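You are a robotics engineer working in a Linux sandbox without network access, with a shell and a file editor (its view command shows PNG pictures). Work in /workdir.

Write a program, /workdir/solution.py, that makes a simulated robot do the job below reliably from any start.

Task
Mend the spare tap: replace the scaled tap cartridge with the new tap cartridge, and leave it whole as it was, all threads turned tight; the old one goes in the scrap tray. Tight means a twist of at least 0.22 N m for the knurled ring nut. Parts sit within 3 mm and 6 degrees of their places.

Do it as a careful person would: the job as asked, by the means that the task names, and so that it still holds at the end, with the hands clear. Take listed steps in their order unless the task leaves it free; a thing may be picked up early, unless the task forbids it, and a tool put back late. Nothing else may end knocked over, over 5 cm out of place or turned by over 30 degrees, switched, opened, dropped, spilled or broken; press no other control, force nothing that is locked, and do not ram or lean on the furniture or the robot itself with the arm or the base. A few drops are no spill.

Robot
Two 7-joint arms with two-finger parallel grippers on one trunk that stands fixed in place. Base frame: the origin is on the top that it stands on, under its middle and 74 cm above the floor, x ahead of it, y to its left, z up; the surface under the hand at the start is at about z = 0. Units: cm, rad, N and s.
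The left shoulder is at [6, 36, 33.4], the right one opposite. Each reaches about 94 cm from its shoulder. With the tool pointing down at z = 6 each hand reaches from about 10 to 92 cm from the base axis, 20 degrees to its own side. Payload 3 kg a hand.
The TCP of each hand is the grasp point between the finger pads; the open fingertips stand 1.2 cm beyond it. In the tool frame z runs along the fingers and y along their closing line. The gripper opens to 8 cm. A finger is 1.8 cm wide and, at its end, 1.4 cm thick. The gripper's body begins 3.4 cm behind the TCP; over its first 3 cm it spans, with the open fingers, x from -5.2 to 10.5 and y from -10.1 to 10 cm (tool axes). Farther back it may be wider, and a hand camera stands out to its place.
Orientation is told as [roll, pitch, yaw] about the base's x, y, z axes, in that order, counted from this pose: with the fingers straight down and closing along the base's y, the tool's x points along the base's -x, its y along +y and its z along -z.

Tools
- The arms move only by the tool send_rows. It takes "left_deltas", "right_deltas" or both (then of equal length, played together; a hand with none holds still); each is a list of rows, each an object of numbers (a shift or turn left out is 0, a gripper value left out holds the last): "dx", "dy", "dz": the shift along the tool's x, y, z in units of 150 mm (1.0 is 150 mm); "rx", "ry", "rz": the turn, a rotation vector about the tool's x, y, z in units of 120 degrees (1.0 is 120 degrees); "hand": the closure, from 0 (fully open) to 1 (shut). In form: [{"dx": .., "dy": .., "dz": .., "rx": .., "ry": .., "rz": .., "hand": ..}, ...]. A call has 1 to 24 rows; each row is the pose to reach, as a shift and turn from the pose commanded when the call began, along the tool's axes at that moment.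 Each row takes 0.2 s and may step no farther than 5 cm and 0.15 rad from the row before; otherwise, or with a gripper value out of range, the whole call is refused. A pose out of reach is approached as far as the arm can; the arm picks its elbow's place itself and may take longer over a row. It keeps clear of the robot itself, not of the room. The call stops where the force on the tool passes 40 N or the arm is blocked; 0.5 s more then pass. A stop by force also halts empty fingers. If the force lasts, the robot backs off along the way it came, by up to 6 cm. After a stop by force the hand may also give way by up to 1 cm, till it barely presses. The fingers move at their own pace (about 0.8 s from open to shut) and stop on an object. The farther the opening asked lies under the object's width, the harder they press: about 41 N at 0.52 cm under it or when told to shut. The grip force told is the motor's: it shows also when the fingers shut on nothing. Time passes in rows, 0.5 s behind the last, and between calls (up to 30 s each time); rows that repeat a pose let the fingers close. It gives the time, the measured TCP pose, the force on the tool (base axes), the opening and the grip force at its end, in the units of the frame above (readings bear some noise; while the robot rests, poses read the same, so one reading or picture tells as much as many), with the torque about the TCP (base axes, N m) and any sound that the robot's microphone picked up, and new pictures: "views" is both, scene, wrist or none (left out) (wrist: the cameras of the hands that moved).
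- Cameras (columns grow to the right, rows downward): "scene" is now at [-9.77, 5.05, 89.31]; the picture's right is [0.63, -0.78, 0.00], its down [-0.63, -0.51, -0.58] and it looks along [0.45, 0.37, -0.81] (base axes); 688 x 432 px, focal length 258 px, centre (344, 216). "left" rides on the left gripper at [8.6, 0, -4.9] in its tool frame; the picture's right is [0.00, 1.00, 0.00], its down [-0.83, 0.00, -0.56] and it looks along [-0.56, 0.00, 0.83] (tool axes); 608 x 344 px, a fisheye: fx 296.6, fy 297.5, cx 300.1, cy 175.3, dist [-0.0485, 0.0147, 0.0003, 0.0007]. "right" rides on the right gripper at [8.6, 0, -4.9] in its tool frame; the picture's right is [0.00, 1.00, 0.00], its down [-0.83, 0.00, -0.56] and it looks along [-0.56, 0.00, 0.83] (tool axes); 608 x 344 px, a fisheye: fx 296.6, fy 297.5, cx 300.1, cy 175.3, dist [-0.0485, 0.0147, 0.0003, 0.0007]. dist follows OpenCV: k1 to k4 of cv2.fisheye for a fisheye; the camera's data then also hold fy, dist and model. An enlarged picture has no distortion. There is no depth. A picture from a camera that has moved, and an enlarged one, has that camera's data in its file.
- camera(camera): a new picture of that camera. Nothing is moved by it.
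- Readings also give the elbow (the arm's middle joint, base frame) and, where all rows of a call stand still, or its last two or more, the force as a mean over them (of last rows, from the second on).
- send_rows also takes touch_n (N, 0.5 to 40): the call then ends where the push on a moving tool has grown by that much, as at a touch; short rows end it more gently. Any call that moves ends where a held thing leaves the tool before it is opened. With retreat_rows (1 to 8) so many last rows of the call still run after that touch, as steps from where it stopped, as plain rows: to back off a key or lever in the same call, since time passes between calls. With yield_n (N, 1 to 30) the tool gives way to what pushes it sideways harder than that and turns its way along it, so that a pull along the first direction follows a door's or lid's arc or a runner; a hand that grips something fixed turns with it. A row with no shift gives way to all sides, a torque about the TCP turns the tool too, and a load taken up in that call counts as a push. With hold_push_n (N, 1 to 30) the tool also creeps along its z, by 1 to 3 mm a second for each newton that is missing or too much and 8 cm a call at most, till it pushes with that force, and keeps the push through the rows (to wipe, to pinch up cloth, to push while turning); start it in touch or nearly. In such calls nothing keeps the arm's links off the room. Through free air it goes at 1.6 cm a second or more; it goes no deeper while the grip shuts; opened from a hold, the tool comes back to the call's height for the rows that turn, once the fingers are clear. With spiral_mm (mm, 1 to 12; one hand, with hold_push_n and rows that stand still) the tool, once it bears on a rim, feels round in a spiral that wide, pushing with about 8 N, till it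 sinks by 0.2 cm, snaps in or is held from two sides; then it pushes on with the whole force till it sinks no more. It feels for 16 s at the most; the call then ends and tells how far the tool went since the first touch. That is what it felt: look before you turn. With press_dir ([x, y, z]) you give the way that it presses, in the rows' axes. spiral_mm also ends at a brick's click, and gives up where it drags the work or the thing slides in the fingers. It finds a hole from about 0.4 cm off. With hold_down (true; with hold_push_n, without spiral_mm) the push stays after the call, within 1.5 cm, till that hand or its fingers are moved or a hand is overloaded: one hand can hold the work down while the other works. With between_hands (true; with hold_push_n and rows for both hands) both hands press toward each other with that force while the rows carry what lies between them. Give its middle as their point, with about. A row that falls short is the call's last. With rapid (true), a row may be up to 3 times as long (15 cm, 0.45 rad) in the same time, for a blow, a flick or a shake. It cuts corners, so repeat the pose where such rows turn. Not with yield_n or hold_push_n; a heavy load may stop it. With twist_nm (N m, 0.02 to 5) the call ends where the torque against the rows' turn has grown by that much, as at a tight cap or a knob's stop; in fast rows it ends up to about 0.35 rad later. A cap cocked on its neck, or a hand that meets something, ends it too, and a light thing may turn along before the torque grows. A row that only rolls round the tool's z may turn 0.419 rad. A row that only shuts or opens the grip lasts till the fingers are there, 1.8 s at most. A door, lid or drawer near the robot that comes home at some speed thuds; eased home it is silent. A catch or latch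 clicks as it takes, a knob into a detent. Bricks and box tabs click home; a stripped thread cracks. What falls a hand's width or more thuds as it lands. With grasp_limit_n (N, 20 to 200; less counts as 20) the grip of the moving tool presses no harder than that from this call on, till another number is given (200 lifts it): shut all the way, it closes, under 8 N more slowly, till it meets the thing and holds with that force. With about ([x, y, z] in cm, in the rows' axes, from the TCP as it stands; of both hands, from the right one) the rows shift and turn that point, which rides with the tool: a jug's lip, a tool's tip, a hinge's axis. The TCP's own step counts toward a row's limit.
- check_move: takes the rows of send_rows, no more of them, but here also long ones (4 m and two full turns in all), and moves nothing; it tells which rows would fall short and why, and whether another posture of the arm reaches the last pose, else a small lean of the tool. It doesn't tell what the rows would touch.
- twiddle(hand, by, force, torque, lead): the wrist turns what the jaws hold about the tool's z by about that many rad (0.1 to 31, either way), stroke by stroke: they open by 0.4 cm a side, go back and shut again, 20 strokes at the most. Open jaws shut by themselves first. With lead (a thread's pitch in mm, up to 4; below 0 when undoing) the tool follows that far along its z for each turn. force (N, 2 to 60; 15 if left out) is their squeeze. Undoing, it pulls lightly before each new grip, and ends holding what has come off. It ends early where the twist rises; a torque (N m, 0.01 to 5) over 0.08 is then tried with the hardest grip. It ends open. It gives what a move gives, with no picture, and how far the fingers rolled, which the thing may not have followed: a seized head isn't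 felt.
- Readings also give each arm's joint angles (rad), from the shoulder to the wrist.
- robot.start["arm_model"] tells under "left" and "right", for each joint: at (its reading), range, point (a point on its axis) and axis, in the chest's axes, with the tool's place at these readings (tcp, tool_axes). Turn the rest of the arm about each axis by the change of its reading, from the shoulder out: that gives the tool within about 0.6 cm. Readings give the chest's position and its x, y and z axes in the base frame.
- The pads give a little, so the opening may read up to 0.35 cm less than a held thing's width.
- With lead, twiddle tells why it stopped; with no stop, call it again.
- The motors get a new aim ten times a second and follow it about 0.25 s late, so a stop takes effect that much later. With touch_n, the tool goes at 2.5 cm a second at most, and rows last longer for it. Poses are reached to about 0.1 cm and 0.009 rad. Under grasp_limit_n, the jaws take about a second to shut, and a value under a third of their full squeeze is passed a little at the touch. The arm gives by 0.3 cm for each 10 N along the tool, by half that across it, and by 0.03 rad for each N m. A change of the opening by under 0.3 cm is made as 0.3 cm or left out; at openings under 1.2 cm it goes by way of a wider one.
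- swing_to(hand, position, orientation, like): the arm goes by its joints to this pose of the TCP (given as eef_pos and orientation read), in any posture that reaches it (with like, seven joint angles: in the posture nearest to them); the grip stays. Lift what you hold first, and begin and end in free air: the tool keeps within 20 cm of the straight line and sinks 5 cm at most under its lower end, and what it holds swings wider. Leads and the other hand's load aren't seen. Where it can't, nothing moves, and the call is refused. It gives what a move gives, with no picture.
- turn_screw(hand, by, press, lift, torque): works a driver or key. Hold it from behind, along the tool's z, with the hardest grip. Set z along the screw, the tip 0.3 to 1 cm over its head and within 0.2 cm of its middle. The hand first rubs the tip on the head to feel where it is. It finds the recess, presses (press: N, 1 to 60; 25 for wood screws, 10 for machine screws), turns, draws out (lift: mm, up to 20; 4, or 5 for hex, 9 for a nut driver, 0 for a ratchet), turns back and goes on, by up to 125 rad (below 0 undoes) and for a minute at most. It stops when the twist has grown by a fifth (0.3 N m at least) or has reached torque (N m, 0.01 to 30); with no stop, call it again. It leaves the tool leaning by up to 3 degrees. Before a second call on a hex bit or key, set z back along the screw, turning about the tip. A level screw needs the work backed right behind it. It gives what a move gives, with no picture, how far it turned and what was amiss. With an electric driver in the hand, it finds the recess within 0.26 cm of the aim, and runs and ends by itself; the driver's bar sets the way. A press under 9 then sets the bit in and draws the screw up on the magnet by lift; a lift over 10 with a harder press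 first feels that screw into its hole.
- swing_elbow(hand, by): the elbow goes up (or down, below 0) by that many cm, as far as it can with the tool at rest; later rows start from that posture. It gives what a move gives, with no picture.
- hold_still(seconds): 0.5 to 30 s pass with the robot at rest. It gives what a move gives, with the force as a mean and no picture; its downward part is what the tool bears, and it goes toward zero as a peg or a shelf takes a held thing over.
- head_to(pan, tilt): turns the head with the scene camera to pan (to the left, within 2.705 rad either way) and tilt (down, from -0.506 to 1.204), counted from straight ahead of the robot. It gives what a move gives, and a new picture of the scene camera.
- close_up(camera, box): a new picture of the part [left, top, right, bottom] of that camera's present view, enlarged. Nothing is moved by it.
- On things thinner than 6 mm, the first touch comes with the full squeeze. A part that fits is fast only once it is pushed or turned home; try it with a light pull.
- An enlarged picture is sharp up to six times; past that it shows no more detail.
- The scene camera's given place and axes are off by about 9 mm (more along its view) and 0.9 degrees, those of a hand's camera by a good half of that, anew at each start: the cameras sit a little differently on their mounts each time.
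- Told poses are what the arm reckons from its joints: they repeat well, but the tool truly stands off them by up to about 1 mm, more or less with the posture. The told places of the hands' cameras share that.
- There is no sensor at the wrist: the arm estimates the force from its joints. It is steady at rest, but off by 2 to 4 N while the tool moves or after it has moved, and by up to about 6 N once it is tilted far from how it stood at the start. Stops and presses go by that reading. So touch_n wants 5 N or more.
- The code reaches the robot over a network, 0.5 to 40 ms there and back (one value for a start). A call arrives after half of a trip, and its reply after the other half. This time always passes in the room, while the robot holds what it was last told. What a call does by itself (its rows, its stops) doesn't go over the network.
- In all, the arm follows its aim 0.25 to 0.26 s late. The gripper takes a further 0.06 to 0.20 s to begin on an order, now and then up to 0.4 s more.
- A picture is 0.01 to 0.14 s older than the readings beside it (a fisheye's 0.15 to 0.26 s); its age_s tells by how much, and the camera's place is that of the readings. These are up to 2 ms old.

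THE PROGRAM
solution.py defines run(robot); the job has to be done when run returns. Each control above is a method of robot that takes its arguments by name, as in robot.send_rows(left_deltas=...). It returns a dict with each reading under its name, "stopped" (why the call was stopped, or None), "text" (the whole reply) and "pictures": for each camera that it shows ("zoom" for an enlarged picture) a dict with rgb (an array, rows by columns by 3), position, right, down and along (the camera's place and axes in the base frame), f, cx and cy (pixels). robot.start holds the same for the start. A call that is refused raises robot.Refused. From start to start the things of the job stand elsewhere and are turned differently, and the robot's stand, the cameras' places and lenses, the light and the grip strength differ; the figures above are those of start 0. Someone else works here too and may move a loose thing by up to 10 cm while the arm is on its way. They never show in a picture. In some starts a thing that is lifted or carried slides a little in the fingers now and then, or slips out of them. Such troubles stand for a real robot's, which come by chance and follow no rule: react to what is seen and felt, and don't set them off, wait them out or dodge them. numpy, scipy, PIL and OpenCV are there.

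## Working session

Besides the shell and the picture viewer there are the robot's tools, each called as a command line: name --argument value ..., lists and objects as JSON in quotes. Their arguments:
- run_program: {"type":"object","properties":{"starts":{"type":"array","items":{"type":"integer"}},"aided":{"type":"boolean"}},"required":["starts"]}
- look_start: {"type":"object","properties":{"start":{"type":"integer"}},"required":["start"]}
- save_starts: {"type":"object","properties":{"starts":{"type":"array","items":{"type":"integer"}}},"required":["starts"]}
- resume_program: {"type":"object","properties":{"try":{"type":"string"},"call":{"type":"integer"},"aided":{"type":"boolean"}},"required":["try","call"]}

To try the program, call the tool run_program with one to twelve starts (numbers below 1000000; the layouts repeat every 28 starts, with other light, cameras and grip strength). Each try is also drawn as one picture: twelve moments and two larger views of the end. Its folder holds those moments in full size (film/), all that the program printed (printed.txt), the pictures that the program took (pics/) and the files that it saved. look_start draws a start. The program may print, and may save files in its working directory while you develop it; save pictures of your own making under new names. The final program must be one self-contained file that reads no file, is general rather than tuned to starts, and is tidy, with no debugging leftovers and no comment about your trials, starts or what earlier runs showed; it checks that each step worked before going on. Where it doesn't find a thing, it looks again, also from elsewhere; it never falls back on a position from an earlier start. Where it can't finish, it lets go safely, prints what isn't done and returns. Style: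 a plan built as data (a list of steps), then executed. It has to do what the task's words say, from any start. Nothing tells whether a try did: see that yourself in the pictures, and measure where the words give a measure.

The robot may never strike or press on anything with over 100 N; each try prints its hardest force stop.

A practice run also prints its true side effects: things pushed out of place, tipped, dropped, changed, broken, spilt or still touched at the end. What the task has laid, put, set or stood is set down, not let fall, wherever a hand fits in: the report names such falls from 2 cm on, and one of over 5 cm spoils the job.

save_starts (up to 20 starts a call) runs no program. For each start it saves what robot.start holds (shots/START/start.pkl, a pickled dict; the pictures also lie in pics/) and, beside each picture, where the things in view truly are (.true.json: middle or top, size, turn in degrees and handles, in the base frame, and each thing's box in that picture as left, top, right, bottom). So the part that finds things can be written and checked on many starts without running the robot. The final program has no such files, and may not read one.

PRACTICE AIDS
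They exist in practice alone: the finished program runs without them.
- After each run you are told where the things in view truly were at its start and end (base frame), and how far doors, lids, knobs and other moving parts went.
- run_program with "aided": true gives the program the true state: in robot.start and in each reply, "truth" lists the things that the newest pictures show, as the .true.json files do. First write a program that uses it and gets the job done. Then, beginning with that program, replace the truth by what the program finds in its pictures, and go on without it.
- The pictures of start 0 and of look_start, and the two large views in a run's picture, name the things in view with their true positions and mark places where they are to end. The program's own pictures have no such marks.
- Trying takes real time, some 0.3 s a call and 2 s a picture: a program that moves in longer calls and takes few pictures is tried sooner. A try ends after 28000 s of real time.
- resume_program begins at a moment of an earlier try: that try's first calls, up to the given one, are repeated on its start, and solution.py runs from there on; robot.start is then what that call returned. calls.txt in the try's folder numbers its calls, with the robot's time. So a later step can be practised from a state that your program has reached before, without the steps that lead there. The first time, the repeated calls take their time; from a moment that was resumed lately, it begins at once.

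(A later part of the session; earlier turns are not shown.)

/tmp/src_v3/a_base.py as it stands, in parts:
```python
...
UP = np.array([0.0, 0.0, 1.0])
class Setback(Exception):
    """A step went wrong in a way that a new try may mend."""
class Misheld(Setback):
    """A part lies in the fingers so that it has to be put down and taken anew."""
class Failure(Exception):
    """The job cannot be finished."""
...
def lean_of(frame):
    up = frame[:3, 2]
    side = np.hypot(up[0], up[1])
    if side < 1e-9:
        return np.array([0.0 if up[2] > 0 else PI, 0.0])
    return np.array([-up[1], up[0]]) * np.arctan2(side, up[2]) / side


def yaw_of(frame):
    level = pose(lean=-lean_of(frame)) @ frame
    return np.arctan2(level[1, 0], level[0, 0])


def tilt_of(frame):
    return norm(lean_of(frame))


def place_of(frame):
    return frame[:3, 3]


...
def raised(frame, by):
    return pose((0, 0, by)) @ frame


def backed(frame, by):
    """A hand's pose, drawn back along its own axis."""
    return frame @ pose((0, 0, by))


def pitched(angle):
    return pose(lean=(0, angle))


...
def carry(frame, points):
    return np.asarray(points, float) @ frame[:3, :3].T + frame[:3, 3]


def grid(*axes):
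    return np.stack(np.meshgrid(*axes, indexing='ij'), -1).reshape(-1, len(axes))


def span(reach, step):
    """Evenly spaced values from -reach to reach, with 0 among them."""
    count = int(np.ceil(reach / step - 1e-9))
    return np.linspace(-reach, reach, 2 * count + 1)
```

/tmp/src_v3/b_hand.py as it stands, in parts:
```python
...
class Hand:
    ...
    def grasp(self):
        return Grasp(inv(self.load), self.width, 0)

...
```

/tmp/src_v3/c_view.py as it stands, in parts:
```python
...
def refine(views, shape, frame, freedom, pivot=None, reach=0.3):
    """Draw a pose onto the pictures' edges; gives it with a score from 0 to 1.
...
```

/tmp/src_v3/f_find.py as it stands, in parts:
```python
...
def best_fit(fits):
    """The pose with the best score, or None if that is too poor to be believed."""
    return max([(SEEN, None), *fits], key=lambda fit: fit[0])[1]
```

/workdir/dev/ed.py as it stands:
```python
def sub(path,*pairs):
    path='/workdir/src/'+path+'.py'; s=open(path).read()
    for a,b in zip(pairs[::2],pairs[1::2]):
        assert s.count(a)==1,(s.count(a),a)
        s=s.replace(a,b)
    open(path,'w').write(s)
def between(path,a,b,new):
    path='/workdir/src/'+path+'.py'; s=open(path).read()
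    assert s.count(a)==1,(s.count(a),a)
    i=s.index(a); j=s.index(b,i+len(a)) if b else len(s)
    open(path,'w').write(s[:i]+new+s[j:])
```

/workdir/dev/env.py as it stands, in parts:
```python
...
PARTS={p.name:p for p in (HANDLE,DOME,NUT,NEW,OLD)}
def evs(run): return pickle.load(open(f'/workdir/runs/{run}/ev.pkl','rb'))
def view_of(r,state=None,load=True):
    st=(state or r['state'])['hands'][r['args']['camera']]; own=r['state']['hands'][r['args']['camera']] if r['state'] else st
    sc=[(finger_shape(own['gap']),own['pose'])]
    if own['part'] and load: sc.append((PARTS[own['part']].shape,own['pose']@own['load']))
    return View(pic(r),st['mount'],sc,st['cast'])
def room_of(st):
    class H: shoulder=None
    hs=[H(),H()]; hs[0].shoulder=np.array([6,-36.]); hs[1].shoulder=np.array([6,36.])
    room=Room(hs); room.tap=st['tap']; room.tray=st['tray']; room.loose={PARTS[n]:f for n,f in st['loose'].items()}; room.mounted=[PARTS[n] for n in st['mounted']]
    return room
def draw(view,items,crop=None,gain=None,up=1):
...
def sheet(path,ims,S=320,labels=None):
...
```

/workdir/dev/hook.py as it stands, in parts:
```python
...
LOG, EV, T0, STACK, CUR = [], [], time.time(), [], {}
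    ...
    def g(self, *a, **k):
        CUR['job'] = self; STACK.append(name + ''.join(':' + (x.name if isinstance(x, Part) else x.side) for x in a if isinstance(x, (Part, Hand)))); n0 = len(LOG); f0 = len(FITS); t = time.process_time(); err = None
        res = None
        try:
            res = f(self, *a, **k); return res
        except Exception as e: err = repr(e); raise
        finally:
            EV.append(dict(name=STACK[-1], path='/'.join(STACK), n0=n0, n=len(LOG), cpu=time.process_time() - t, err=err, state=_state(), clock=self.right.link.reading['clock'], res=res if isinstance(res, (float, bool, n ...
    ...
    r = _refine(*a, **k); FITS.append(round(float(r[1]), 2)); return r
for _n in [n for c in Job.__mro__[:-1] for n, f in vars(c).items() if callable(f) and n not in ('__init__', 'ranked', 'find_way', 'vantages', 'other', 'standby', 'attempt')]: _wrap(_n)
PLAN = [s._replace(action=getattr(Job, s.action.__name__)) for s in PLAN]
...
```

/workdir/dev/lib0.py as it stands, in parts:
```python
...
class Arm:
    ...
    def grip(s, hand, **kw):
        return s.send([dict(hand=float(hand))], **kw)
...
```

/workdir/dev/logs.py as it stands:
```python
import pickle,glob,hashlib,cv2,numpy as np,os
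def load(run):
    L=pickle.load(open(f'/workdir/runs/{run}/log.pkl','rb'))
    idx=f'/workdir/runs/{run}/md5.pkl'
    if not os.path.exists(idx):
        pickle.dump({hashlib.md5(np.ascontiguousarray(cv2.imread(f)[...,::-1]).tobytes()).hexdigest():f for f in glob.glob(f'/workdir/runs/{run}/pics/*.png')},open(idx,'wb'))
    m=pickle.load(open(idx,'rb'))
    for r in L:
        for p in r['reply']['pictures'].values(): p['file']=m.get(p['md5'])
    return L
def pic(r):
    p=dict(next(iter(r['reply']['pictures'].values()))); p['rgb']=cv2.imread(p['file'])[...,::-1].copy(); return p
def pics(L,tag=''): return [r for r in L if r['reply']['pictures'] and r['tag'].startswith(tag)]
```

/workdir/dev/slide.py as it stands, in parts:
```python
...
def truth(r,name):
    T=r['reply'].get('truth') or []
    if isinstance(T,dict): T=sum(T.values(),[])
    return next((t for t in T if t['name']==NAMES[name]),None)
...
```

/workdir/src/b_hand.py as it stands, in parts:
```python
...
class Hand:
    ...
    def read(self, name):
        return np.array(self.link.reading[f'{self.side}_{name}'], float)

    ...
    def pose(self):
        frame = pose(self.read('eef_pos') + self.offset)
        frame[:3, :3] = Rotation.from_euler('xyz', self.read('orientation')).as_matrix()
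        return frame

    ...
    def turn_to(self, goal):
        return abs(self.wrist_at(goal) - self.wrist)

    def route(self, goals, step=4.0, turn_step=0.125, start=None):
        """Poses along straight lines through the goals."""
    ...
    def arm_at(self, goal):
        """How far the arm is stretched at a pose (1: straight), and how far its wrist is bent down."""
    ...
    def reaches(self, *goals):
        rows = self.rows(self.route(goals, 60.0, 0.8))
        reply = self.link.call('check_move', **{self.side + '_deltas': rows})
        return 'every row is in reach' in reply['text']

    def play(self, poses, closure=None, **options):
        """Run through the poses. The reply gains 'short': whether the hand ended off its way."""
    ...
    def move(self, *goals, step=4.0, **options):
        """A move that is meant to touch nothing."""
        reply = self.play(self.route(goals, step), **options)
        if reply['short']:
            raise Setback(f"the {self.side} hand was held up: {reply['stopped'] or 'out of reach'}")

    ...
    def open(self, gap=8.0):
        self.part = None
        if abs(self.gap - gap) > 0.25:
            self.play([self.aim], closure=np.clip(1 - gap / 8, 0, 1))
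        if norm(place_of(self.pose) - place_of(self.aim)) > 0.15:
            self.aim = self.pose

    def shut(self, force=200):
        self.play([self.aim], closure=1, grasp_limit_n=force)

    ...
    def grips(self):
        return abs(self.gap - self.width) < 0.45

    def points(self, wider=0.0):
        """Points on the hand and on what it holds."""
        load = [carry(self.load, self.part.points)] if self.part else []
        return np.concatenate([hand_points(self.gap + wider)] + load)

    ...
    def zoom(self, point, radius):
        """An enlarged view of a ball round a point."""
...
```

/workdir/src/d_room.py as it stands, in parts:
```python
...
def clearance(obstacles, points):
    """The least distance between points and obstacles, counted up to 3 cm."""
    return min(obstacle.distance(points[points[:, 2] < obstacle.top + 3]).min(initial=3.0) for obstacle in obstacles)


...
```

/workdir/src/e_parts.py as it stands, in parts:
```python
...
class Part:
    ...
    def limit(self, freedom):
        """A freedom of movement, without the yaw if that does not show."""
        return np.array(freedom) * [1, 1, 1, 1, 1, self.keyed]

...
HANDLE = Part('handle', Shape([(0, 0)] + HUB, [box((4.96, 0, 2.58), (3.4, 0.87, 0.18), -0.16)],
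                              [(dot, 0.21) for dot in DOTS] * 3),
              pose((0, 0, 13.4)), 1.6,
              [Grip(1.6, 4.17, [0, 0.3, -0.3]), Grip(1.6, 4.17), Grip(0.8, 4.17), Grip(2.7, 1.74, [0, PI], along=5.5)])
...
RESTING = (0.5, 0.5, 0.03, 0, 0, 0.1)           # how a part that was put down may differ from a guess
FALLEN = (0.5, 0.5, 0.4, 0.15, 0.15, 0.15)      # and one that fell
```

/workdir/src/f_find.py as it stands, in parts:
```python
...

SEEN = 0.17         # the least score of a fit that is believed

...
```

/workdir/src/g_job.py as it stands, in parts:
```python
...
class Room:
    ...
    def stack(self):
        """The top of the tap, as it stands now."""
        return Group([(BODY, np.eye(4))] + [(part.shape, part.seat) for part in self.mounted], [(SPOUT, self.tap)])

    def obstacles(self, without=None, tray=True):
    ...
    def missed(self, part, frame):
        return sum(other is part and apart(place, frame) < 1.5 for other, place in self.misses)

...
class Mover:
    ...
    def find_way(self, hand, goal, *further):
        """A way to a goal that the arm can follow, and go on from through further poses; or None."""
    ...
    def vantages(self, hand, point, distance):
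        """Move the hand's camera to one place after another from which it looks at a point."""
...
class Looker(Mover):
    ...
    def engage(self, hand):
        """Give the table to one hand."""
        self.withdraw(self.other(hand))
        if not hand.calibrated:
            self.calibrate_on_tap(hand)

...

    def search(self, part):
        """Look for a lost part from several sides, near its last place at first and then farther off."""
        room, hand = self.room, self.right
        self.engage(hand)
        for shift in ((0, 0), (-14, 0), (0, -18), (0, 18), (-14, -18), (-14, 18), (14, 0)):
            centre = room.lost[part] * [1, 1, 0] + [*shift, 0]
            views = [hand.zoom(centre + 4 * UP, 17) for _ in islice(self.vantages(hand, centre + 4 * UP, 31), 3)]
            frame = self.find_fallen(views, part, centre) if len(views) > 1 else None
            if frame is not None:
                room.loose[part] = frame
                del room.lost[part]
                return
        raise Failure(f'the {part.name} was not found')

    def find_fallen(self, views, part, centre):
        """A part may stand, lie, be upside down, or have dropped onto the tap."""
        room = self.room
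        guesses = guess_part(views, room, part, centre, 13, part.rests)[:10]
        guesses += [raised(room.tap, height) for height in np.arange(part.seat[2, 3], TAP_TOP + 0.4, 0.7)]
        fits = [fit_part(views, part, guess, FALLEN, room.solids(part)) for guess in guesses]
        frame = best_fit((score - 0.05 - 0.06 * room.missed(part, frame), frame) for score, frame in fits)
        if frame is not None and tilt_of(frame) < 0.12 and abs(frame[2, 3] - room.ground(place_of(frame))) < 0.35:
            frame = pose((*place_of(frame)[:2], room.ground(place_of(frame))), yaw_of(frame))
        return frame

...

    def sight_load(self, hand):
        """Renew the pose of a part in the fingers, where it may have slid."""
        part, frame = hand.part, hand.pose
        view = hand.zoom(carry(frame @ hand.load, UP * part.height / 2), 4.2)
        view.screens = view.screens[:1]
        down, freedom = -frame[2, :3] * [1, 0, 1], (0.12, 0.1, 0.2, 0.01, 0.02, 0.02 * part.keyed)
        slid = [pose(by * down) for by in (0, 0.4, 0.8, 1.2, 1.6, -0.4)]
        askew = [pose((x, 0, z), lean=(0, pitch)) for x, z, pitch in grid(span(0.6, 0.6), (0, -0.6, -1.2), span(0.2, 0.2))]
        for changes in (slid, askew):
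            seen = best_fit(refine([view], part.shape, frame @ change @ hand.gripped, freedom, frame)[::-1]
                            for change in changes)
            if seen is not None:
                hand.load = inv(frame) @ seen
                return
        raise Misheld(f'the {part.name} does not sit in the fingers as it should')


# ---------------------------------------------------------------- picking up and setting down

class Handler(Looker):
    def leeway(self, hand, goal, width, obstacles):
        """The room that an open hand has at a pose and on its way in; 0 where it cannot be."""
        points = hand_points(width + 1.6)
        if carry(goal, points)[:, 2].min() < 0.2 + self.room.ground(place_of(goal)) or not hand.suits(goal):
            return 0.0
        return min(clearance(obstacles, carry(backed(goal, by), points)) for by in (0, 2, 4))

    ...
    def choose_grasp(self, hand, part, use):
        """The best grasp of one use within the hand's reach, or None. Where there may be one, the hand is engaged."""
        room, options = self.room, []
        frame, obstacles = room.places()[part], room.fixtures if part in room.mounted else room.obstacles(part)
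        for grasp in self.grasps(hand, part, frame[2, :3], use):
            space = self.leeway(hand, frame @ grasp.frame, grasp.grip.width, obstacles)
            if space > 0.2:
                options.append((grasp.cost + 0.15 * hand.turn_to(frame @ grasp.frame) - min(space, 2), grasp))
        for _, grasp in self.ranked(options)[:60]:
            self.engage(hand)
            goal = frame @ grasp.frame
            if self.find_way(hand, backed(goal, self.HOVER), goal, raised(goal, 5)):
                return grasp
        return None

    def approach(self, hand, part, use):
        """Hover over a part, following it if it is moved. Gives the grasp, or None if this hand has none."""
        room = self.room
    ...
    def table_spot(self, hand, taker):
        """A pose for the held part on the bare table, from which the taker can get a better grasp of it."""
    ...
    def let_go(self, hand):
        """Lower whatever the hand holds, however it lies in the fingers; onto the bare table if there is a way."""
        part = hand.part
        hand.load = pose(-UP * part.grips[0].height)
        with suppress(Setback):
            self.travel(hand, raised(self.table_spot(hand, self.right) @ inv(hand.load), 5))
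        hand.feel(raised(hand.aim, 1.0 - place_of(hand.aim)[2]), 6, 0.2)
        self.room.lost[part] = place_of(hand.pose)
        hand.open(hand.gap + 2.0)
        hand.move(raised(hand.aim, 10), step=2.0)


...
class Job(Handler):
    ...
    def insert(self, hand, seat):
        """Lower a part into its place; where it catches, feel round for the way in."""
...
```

View /tmp/c.png

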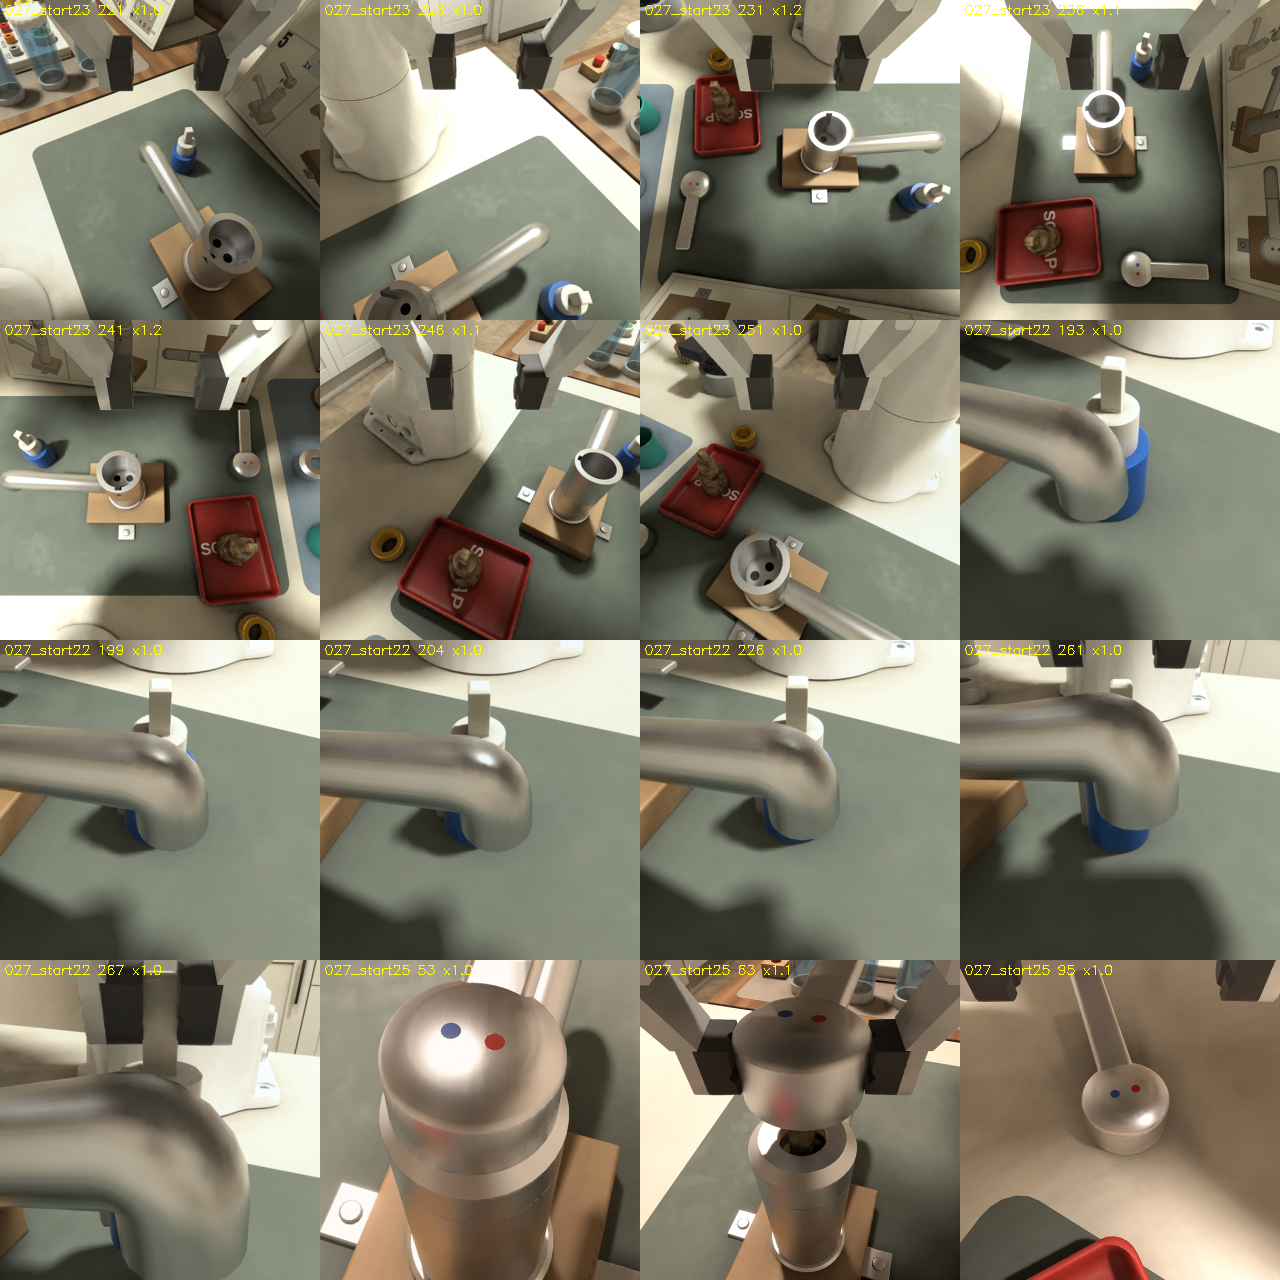

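```bash
cd /workdir; cat > /tmp/t5.py <<'E'
exec(open('/workdir/dev/env.py').read())
L=load('027_start25'); r=L[62]; h=r['state']['hands']['right']; v=view_of(r,load=False); frame=h['pose']
print(h['load'], r['state']['tap'])
ims=[]
for fr,reach in (((0.12, 0.1, 0.2, 0.01, 0.02, 0.02),0.3),((0.12, 0.1, 0.2, 0.04, 0.04, 0.04),0.3),((0.2, 0.2, 0.3, 0.05, 0.05, 0.05),0.5)):
    f,s=refine([v],HANDLE.shape,frame@h['load'],fr,frame,reach); print(round(s,2),place_of(inv(frame)@f),lean_of(inv(frame)@f),yaw_of(inv(frame)@f)); ims.append(draw(v,[(HANDLE.shape,f)]))
r=L[52]; v=view_of(r); room=room_of(r['state']); f,s=refine([v],room.stack(),room.tap,(0.15,0.15,0,0,0,0),reach=0.15); print(place_of(room.tap),place_of(f),s); ims.append(draw(v,[(room.stack(),f)]))
sheet('/tmp/c.png',ims,600)
E
python3 /tmp/t5.py; python3 - <<'E'
import pickle,glob
exec(open('/workdir/dev/env.py').read())
from slide import truth
for s in range(28):
    import json
    for f in glob.glob(f'/workdir/shots/{s}/pics/*scene.true.json'):
        J=json.load(open(f)); J=J if isinstance(J,list) else J.get('things',J)
        print(s,[t.get('tilt') for t in J if t['name']=='tap handle'],end='; ')
E
```

```text
[[ 0.96  0.3   0.   -0.  ]
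 [-0.3   0.96  0.   -0.  ]
 [ 0.    0.    1.   -1.6 ]
 [ 0.    0.    0.    1.  ]] [[ 0.01 -1.    0.   35.51]
 [ 1.    0.01  0.   35.54]
 [ 0.    0.    1.    0.  ]
 [ 0.    0.    0.    1.  ]]
0.13 [-0.    0.01 -1.58] [-0. -0.] -0.29355272192948045
0.15 [-0.01 -0.03 -1.59] [-0.01 -0.  ] -0.28730087363824236
0.21 [ 0.1  -0.1  -1.64] [-0.01  0.  ] -0.26915160974194136
[35.49 35.54  0.  ] [35.51 35.54  0.  ] 0.20019153617775434
0 [3]; 1 [3]; 2 [3]; 3 [3]; 4 [3]; 5 [3]; 6 [3]; 7 [3]; 8 [3]; 9 [3]; 10 [3]; 11 [3]; 12 [3]; 13 [3]; 14 [3]; 15 [3]; 16 [3]; 17 [3]; 18 [3]; 19 [3]; 20 [3]; 21 [3]; 22 [3]; 23 [3]; 24 [3]; 25 [3]; 26 [3]; 27 [3]; 
```

View /tmp/c.png

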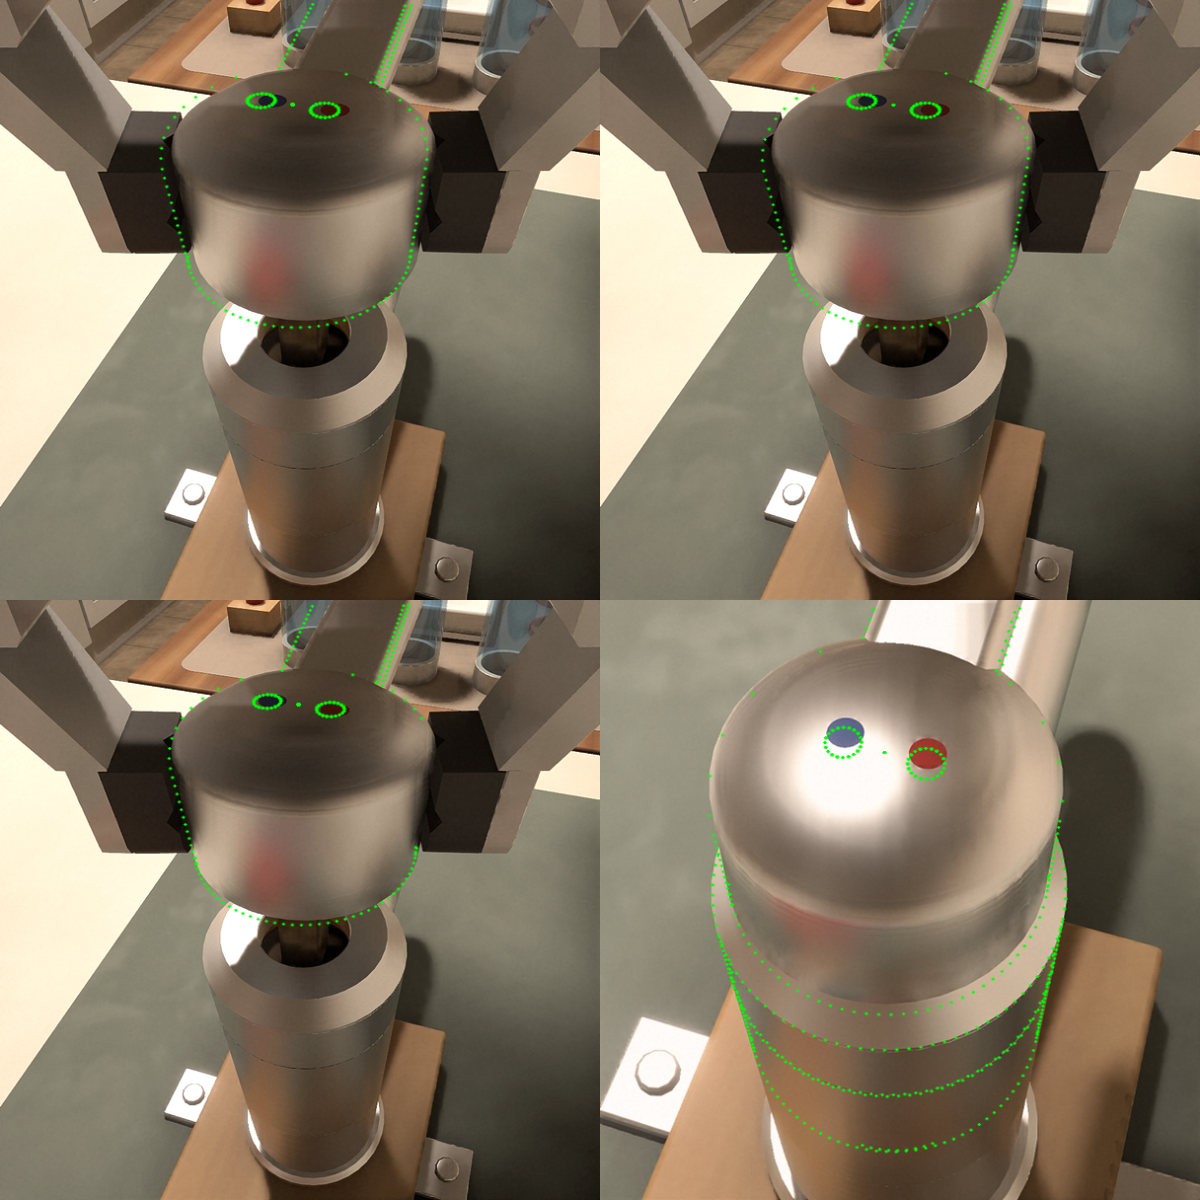

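```bash
cd /workdir; cat dev/t_sight.py; cat > /tmp/t6.py <<'E'
exec(open('/workdir/dev/env.py').read())
import glob
for d in sorted(glob.glob('/workdir/runs/027*')):
    run=d.split('/')[-1]; out=[]
    for e in evs(run):
        if e['name']=='sight_load:right' and not e['err']:
            h=e['state']['hands']['right']; out.append(f"{h['part'][0]}{h['load'][1,3]:+.2f}/{max(e['fits'][:6]):.2f}"[:].replace('0.','.'))
    print(run[4:],' '.join(out[::2]))
E
python3 /tmp/t6.py
```

```text
import sys,glob,os,time
exec(open('/workdir/dev/env.py').read())
from slide import truth
def centre(part,f):
    return carry(f,{'handle':(3.33,0,1.7),'dome cover':(0,0,1.1),'ring nut':(0,0,1.17)}.get(part.name,(0.175,0,4.2)))
if __name__=='__main__':
  kind=sys.argv[1]; rows={}
  for d in sorted(sum([glob.glob(f'/workdir/runs/{p}*') for p in sys.argv[2:]],[])):
    run=os.path.basename(d)
    if not os.path.exists(d+'/log.pkl'): continue
    L=load(run)
    for r in L:
        if r['name']!='close_up' or not r['tag'].split('/')[-1].startswith(kind): continue
        job=job_at(run,r['n']-1) if False else None
        side=r['args']['camera']; st=r['state']; view=view_of(r)
        job=Job(Fake(pickle.load(open(f"/workdir/shots/{int(run.split('start')[1])%28}/start.pkl",'rb')))); job.room=room_of(st)
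        h=st['hands'][side]
        class H: pose=h['pose']; part=h['part'] and PARTS[h['part']]; load=h['load']; zoom=staticmethod(lambda *a:view)
        sc=[]; _b=best_fit
        def best_fit(fits):
            fits=list(fits); sc.append(max(f[0] for f in fits)); return _b(fits)
        t0=time.time()
        try:
            if kind=='sight_load': part=H.part; job.sight_load(H); f=H.pose@H.load
            else: part=PARTS[r['tag'].split(':')[-1]]; f=job.sight_part(H,part)
        except Misheld: f=None
        best_fit=_b
        t=truth(r,part.name)
        if t is None: continue
        err=np.full(3,9.) if f is None else (centre(part,f)-t['centre'])@h['pose'][:3,:3]
        rows.setdefault(part.name,[]).append([*err,sc[-1],time.time()-t0])
        if norm(err)>0.35 or sc[-1]<0.24: print(run,r['n'],part.name,err,np.round(sc,2),'h',round(h['pose'][2,3],1),'' if f is None else round(tilt_of(f),2),t['tilt'])
  for k,v in rows.items():
    v=np.array(v); g=norm(v[:,:3],axis=1)<0.6; print(k,len(v),g.sum(),'mean',v[g,:3].mean(0),'sd',v[g,:3].std(0),'score',np.percentile(v[g,3],[0,10,50]),'t',v[:,4].mean().round(2))
start12 h+.03/.41 d+.02/.46 r-.02/.36 s+.02/.34 n-.03/.40 r+.04/.42 d+.01/.38 h+.05/.47
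start14 h+.00/.39 d-.02/.43 r+.01/.38 s+.01/.37 s-.01/.40 n-.02/.41 n-.04/.42 r-.02/.40 d+.05/.40 h+.04/.41
start16 h-.03/.42 d-.00/.54 r+.03/.43 s+.02/.44 n+.01/.37 n-.02/.55 r-.03/.46 d+.01/.50 h-.03/.42
start17 h+.03/.40 d+.01/.50 r+.02/.35 s-.02/.44 n+.05/.51 r+.01/.49 d-.03/.44 h+.05/.48
start18 h+.04/.39 d+.03/.53 r+.01/.44 s+.07/.39 n-.03/.42 n+.02/.52 r+.02/.48 d+.02/.47 h+.01/.43
start19 h+.00/.40 d-.01/.45 r+.01/.43 s-.03/.44 n-.03/.48 n+.02/.56 n+.00/.54 r+.03/.48 d-.00/.46 h+.08/.46
start22 h-.03/.38 d-.01/.42 r+.02/.43 s+.01/.39 n-.03/.50 n-.03/.54 r+.05/.37 d-.04/.46 h-.06/.17
start23 h+.01/.41 d+.00/.51 r+.01/.44 s+.02/.45
start24 h+.02/.34 d+.02/.38 r-.03/.40 s+.02/.36 n-.03/.46 n-.03/.47 n-.02/.46 r-.01/.47 d-.00/.42 h+.00/.33
start25 h+.03/.44 d+.04/.42 r+.05/.37 s+.05/.42 n-.04/.53 r+.07/.44 d-.05/.43 h+.03/.44
start26 h+.01/.31 d-.01/.46 r-.04/.38 s-.03/.35 n+.02/.52 n-.01/.49 r-.00/.36 d+.01/.41 h+.01/.38
start6 h-.01/.38 d+.00/.45 r+.03/.37 s+.03/.34 n+.02/.45 n-.06/.37 r-.04/.39 d-.00/.38 h+.02/.42
```

```bash
cd /workdir; cat > /tmp/t7.py <<'E'
exec(open('/workdir/dev/env.py').read())
from slide import truth
import glob,os
def centre(part,f):
    return carry(f,{'handle':(3.33,0,1.7),'dome cover':(0,0,1.1),'ring nut':(0,0,1.17)}.get(part.name,(0.175,0,4.2)))
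VAR={'now':((0.12, 0.1, 0.2, 0.01, 0.02, 0.02),1),'twice':((0.12, 0.1, 0.2, 0.01, 0.02, 0.02),2),'loose':((0.2,0.2,0.3,0.02,0.03,0.04),1),'loose2':((0.2,0.2,0.3,0.02,0.03,0.04),2),'looser':((0.3,0.3,0.4,0.02,0.04,0.05),1)}
rows={}
for d in sorted(glob.glob('/workdir/runs/027*')):
    run=os.path.basename(d); L=load(run); last=None
    for r in L:
        if r['name']!='close_up' or not r['tag'].split('/')[-1].startswith('sight_load'): continue
        h=r['state']['hands'][r['args']['camera']]; part=PARTS[h['part']]
        key=r['tag'].split('/')[0]+h['part']
        if key==last: continue
        last=key; t=truth(r,part.name)
        if t is None: continue
        v=view_of(r,load=False); frame=h['pose']; out=[]
        for k,(fr,n) in VAR.items():
            f=frame@h['load']
            for _ in range(n): f,s=refine([v],part.shape,f,part.limit(fr),frame)
            err=(centre(part,f)-t['centre'])@frame[:3,:3]; rows.setdefault((part.name[-9:],k),[]).append([*err,s,tilt_of(f)]); out.append(round(s,2))
        if min(out)<0.27: print(run,r['n'],part.name,out)
for k,v in sorted(rows.items()):
    v=np.array(v); g=norm(v[:,:3],axis=1)<0.6; print(k,len(v),g.sum(),'mean',v[g,:3].mean(0),'sd',v[g,:3].std(0),'score',np.percentile(v[g,3],[0,10,50]),'tilt',v[g,4].mean().round(3))
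E
python3 /tmp/t7.py
```

```text
027_start22 267 new cartridge [np.float64(0.16), np.float64(0.16), np.float64(0.16), np.float64(0.16), np.float64(0.16)]
027_start22 462 handle [np.float64(0.11), np.float64(0.16), np.float64(0.28), np.float64(0.28), np.float64(0.29)]
027_start25 63 handle [np.float64(0.13), np.float64(0.14), np.float64(0.37), np.float64(0.42), np.float64(0.41)]
('cartridge', 'loose') 24 24 mean [ 0.06  0.01 -0.04] sd [0.09 0.07 0.06] score [0.16 0.36 0.44] tilt 0.008
('cartridge', 'loose2') 24 24 mean [ 0.06  0.01 -0.04] sd [0.1  0.07 0.08] score [0.16 0.36 0.44] tilt 0.01
('cartridge', 'looser') 24 24 mean [ 0.06  0.01 -0.04] sd [0.1  0.07 0.07] score [0.16 0.36 0.44] tilt 0.009
('cartridge', 'now') 24 24 mean [ 0.05  0.01 -0.04] sd [0.09 0.07 0.05] score [0.16 0.35 0.43] tilt 0.007
('cartridge', 'twice') 24 24 mean [ 0.06  0.01 -0.04] sd [0.09 0.07 0.06] score [0.16 0.36 0.44] tilt 0.008
('handle', 'loose') 23 23 mean [-0.03  0.02  0.01] sd [0.11 0.07 0.08] score [0.28 0.34 0.42] tilt 0.008
('handle', 'loose2') 23 23 mean [ 0.03  0.03 -0.03] sd [0.12 0.07 0.08] score [0.28 0.34 0.43] tilt 0.012
('handle', 'looser') 23 23 mean [ 0.04  0.03 -0.02] sd [0.11 0.07 0.07] score [0.29 0.35 0.43] tilt 0.01
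('handle', 'now') 23 23 mean [-0.07  0.03  0.02] sd [0.1  0.07 0.08] score [0.11 0.32 0.41] tilt 0.005
('handle', 'twice') 23 23 mean [-0.05  0.03  0.01] sd [0.1  0.07 0.08] score [0.14 0.33 0.42] tilt 0.007
('ome cover', 'loose') 23 23 mean [-0.06  0.01 -0.03] sd [0.08 0.06 0.06] score [0.38 0.41 0.45] tilt 0.006
('ome cover', 'loose2') 23 23 mean [-0.06  0.01 -0.03] sd [0.09 0.06 0.07] score [0.38 0.41 0.45] tilt 0.007
('ome cover', 'looser') 23 23 mean [-0.06  0.01 -0.03] sd [0.09 0.06 0.07] score [0.38 0.41 0.45] tilt 0.007
('ome cover', 'now') 23 23 mean [-0.07  0.01 -0.03] sd [0.08 0.06 0.06] score [0.38 0.39 0.44] tilt 0.006
('ome cover', 'twice') 23 23 mean [-0.06  0.01 -0.03] sd [0.08 0.06 0.07] score [0.38 0.41 0.45] tilt 0.006
('ring nut', 'loose') 23 23 mean [-0.1   0.   -0.02] sd [0.09 0.05 0.05] score [0.38 0.39 0.43] tilt 0.006
('ring nut', 'loose2') 23 23 mean [-0.11  0.   -0.02] sd [0.11 0.05 0.06] score [0.39 0.39 0.44] tilt 0.006
('ring nut', 'looser') 23 23 mean [-0.11 -0.   -0.02] sd [0.1  0.05 0.06] score [0.39 0.39 0.43] tilt 0.005
('ring nut', 'now') 23 23 mean [-0.09 -0.   -0.03] sd [0.09 0.05 0.05] score [0.35 0.37 0.42] tilt 0.006
('ring nut', 'twice') 23 23 mean [-0.1  -0.   -0.02] sd [0.09 0.05 0.06] score [0.39 0.39 0.43] tilt 0.006
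```

```bash
cd /workdir; cat > /tmp/e1.py <<'E'
import sys; sys.path.insert(0,'/workdir/dev')
from ed import *
between('g_job','''    def sight_load(self, hand):''','''# ---------------------------------------------------------------- picking up''','''    def sight_load(self, hand):
        """Renew the pose of a part in the fingers, where it may have slid. If it does not show, look higher up."""
        part = hand.part
        for rise in (0, 8):
            if rise:
                hand.move(raised(hand.aim, rise), step=1.0, touch_n=20)
            frame, view = hand.pose, hand.zoom(carry(hand.pose @ hand.load, UP * part.height / 2), 4.2)
            view.screens = view.screens[:1]
            slid = [pose(by * frame[2, :3] * [-1, 0, -1]) for by in (0, 0.4, 0.8, 1.2, 1.6, -0.4)]
            askew = [pose((x, 0, z), lean=(0, pitch))
                     for x, z, pitch in grid(span(0.6, 0.6), (0, -0.6, -1.2), span(0.25, 0.25))]
            for changes in (slid, askew):
                seen = best_fit(refine([view], part.shape, frame @ change @ hand.gripped, HELD, frame)[::-1]
                                for change in changes)
                if seen is not None:
                    hand.load = inv(frame) @ seen
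                    return
        raise Misheld(f'the {part.name} does not sit in the fingers as it should')


''')
sub('e_parts','''FALLEN = (0.5, 0.5, 0.4, 0.15, 0.15, 0.15)      # and one that fell
''','''FALLEN = (0.5, 0.5, 0.4, 0.15, 0.15, 0.15)      # one that fell
HELD = (0.25, 0.25, 0.3, 0.02, 0.03, 0.04)      # and one in the fingers
''')
sub('f_find','SEEN = 0.17 ','SEEN = 0.19 ')
between('g_job','''    def search(self, part):''','''    def find_fallen''','''    def search(self, part):
        """Look for a lost part from several sides, near its last place at first and then farther off."""
        room = self.room
        for shift in ((0, 0), (-14, 0), (0, -18), (0, 18), (-14, -18), (-14, 18), (14, 0), (-14, -36), (4, -36)):
            centre, views = room.lost[part] * [1, 1, 0] + [*shift, 4], []
            for hand in self.hands:
                if len(views) < 2 and hand.arm_at(pose(centre))[0] < 1.15:
                    self.engage(hand)
                    views += [hand.zoom(centre, 17) for _ in islice(self.vantages(hand, centre, 31), 3 - len(views))]
            frame = self.find_fallen(views, part, centre) if views else None
            if frame is not None:
                room.loose[part] = frame
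                del room.lost[part]
                return
        raise Failure(f'the {part.name} was not found')

''')
sub('g_job','''(score - 0.05 - 0.06 * room.missed(part, frame), frame)''','''(score - 0.04 - 0.06 * room.missed(part, frame), frame)''',
'''            space = self.leeway(hand, frame @ grasp.frame, grasp.grip.width, obstacles)
            if space > 0.2:
                options.append((grasp.cost + 0.15 * hand.turn_to(frame @ grasp.frame) - min(space, 2), grasp))
''','''            goal = frame @ grasp.frame
            space = self.leeway(hand, goal, grasp.grip.width, obstacles)
            if space > 0.2:
                sight = np.linspace(carry(frame, part.middle), place_of(backed(goal, 4) @ hand.camera), 12)[3:]
                hidden = max(1.2 - clearance(obstacles, sight), 0)
                options.append((grasp.cost + 0.15 * hand.turn_to(goal) - min(space, 2) + 2 * hidden, grasp))
''','''        hand.load = pose(-UP * part.grips[0].height)
''','')
E
python3 /tmp/e1.py; cat >> dev/hook.py <<'E'

# ---- injected drops
INJECT = __INJECT__
_travel = Job.travel
def _inject(self, hand, goal):
    if 'plan' not in CUR:
        rng = CUR['rng'] = np.random.default_rng(int(hashlib.md5(np.ascontiguousarray(self.right.lens['rgb']).tobytes()).hexdigest()[:8], 16))
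        CUR['plan'] = {int(k): INJECT[rng.integers(len(INJECT))] for k in rng.choice(8, 2, replace=False)}; CUR['k'] = 0; CUR['done'] = set()
    key = STACK[0] if STACK else ''
    if hand.part and key not in CUR['done'] and 'let_go' not in '/'.join(STACK):
        CUR['done'].add(key); mode = CUR['plan'].get(CUR['k']); CUR['k'] += 1; rng = CUR['rng']
        if mode:
            part = hand.part; way = self.find_way(hand, goal)
            if mode == 'tilt':
                spot = self.table_spot(hand, self.right); g = raised(spot @ inv(hand.load), 9); _travel(self, hand, g)
                for a in (1.5, 1.3, 1.1, 0.9, 0.7):
                    t = g @ pitched(a)
                    if hand.reaches(t) and clearance(self.room.obstacles(), carry(t, hand.points())) > 1: hand.move(t); break
            else:
                poses = hand.route(way, 2.0); hand.play(poses[:max(1, int(rng.uniform(0.1, 1) * len(poses)))][::1])
            print('INJECT', mode, part.name, len(LOG), place_of(hand.pose), round(tilt_of(hand.pose), 1))
            hand.part = None; hand.open(min(hand.gap + 1.5, 8)); hand.shut(); hand.part = part
            raise Setback(f'the {part.name} left the fingers')
    return _travel(self, hand, goal)
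if INJECT: Job.travel = _inject
E
cat > dev/mk.sh <<'E'
cd /workdir; cat src/a_base.py src/c_view.py src/d_room.py src/e_parts.py src/b_hand.py src/f_find.py src/g_job.py > solution.py
[ "$1" = final ] || sed "s/__INJECT__/[$2]/" dev/hook.py >> solution.py
python3 -c "exec(open('solution.py').read())"
E
sed -i "s/'ranked', 'find_way', 'vantages', 'other', 'standby', 'attempt'/'ranked', 'find_way', 'vantages', 'other', 'leeway', 'grasps', 'attempt'/" dev/hook.py
sh dev/mk.sh dev "'drop','tilt'"; grep -n "^INJECT" solution.py
```

```text
1770:INJECT = ['drop','tilt']
```

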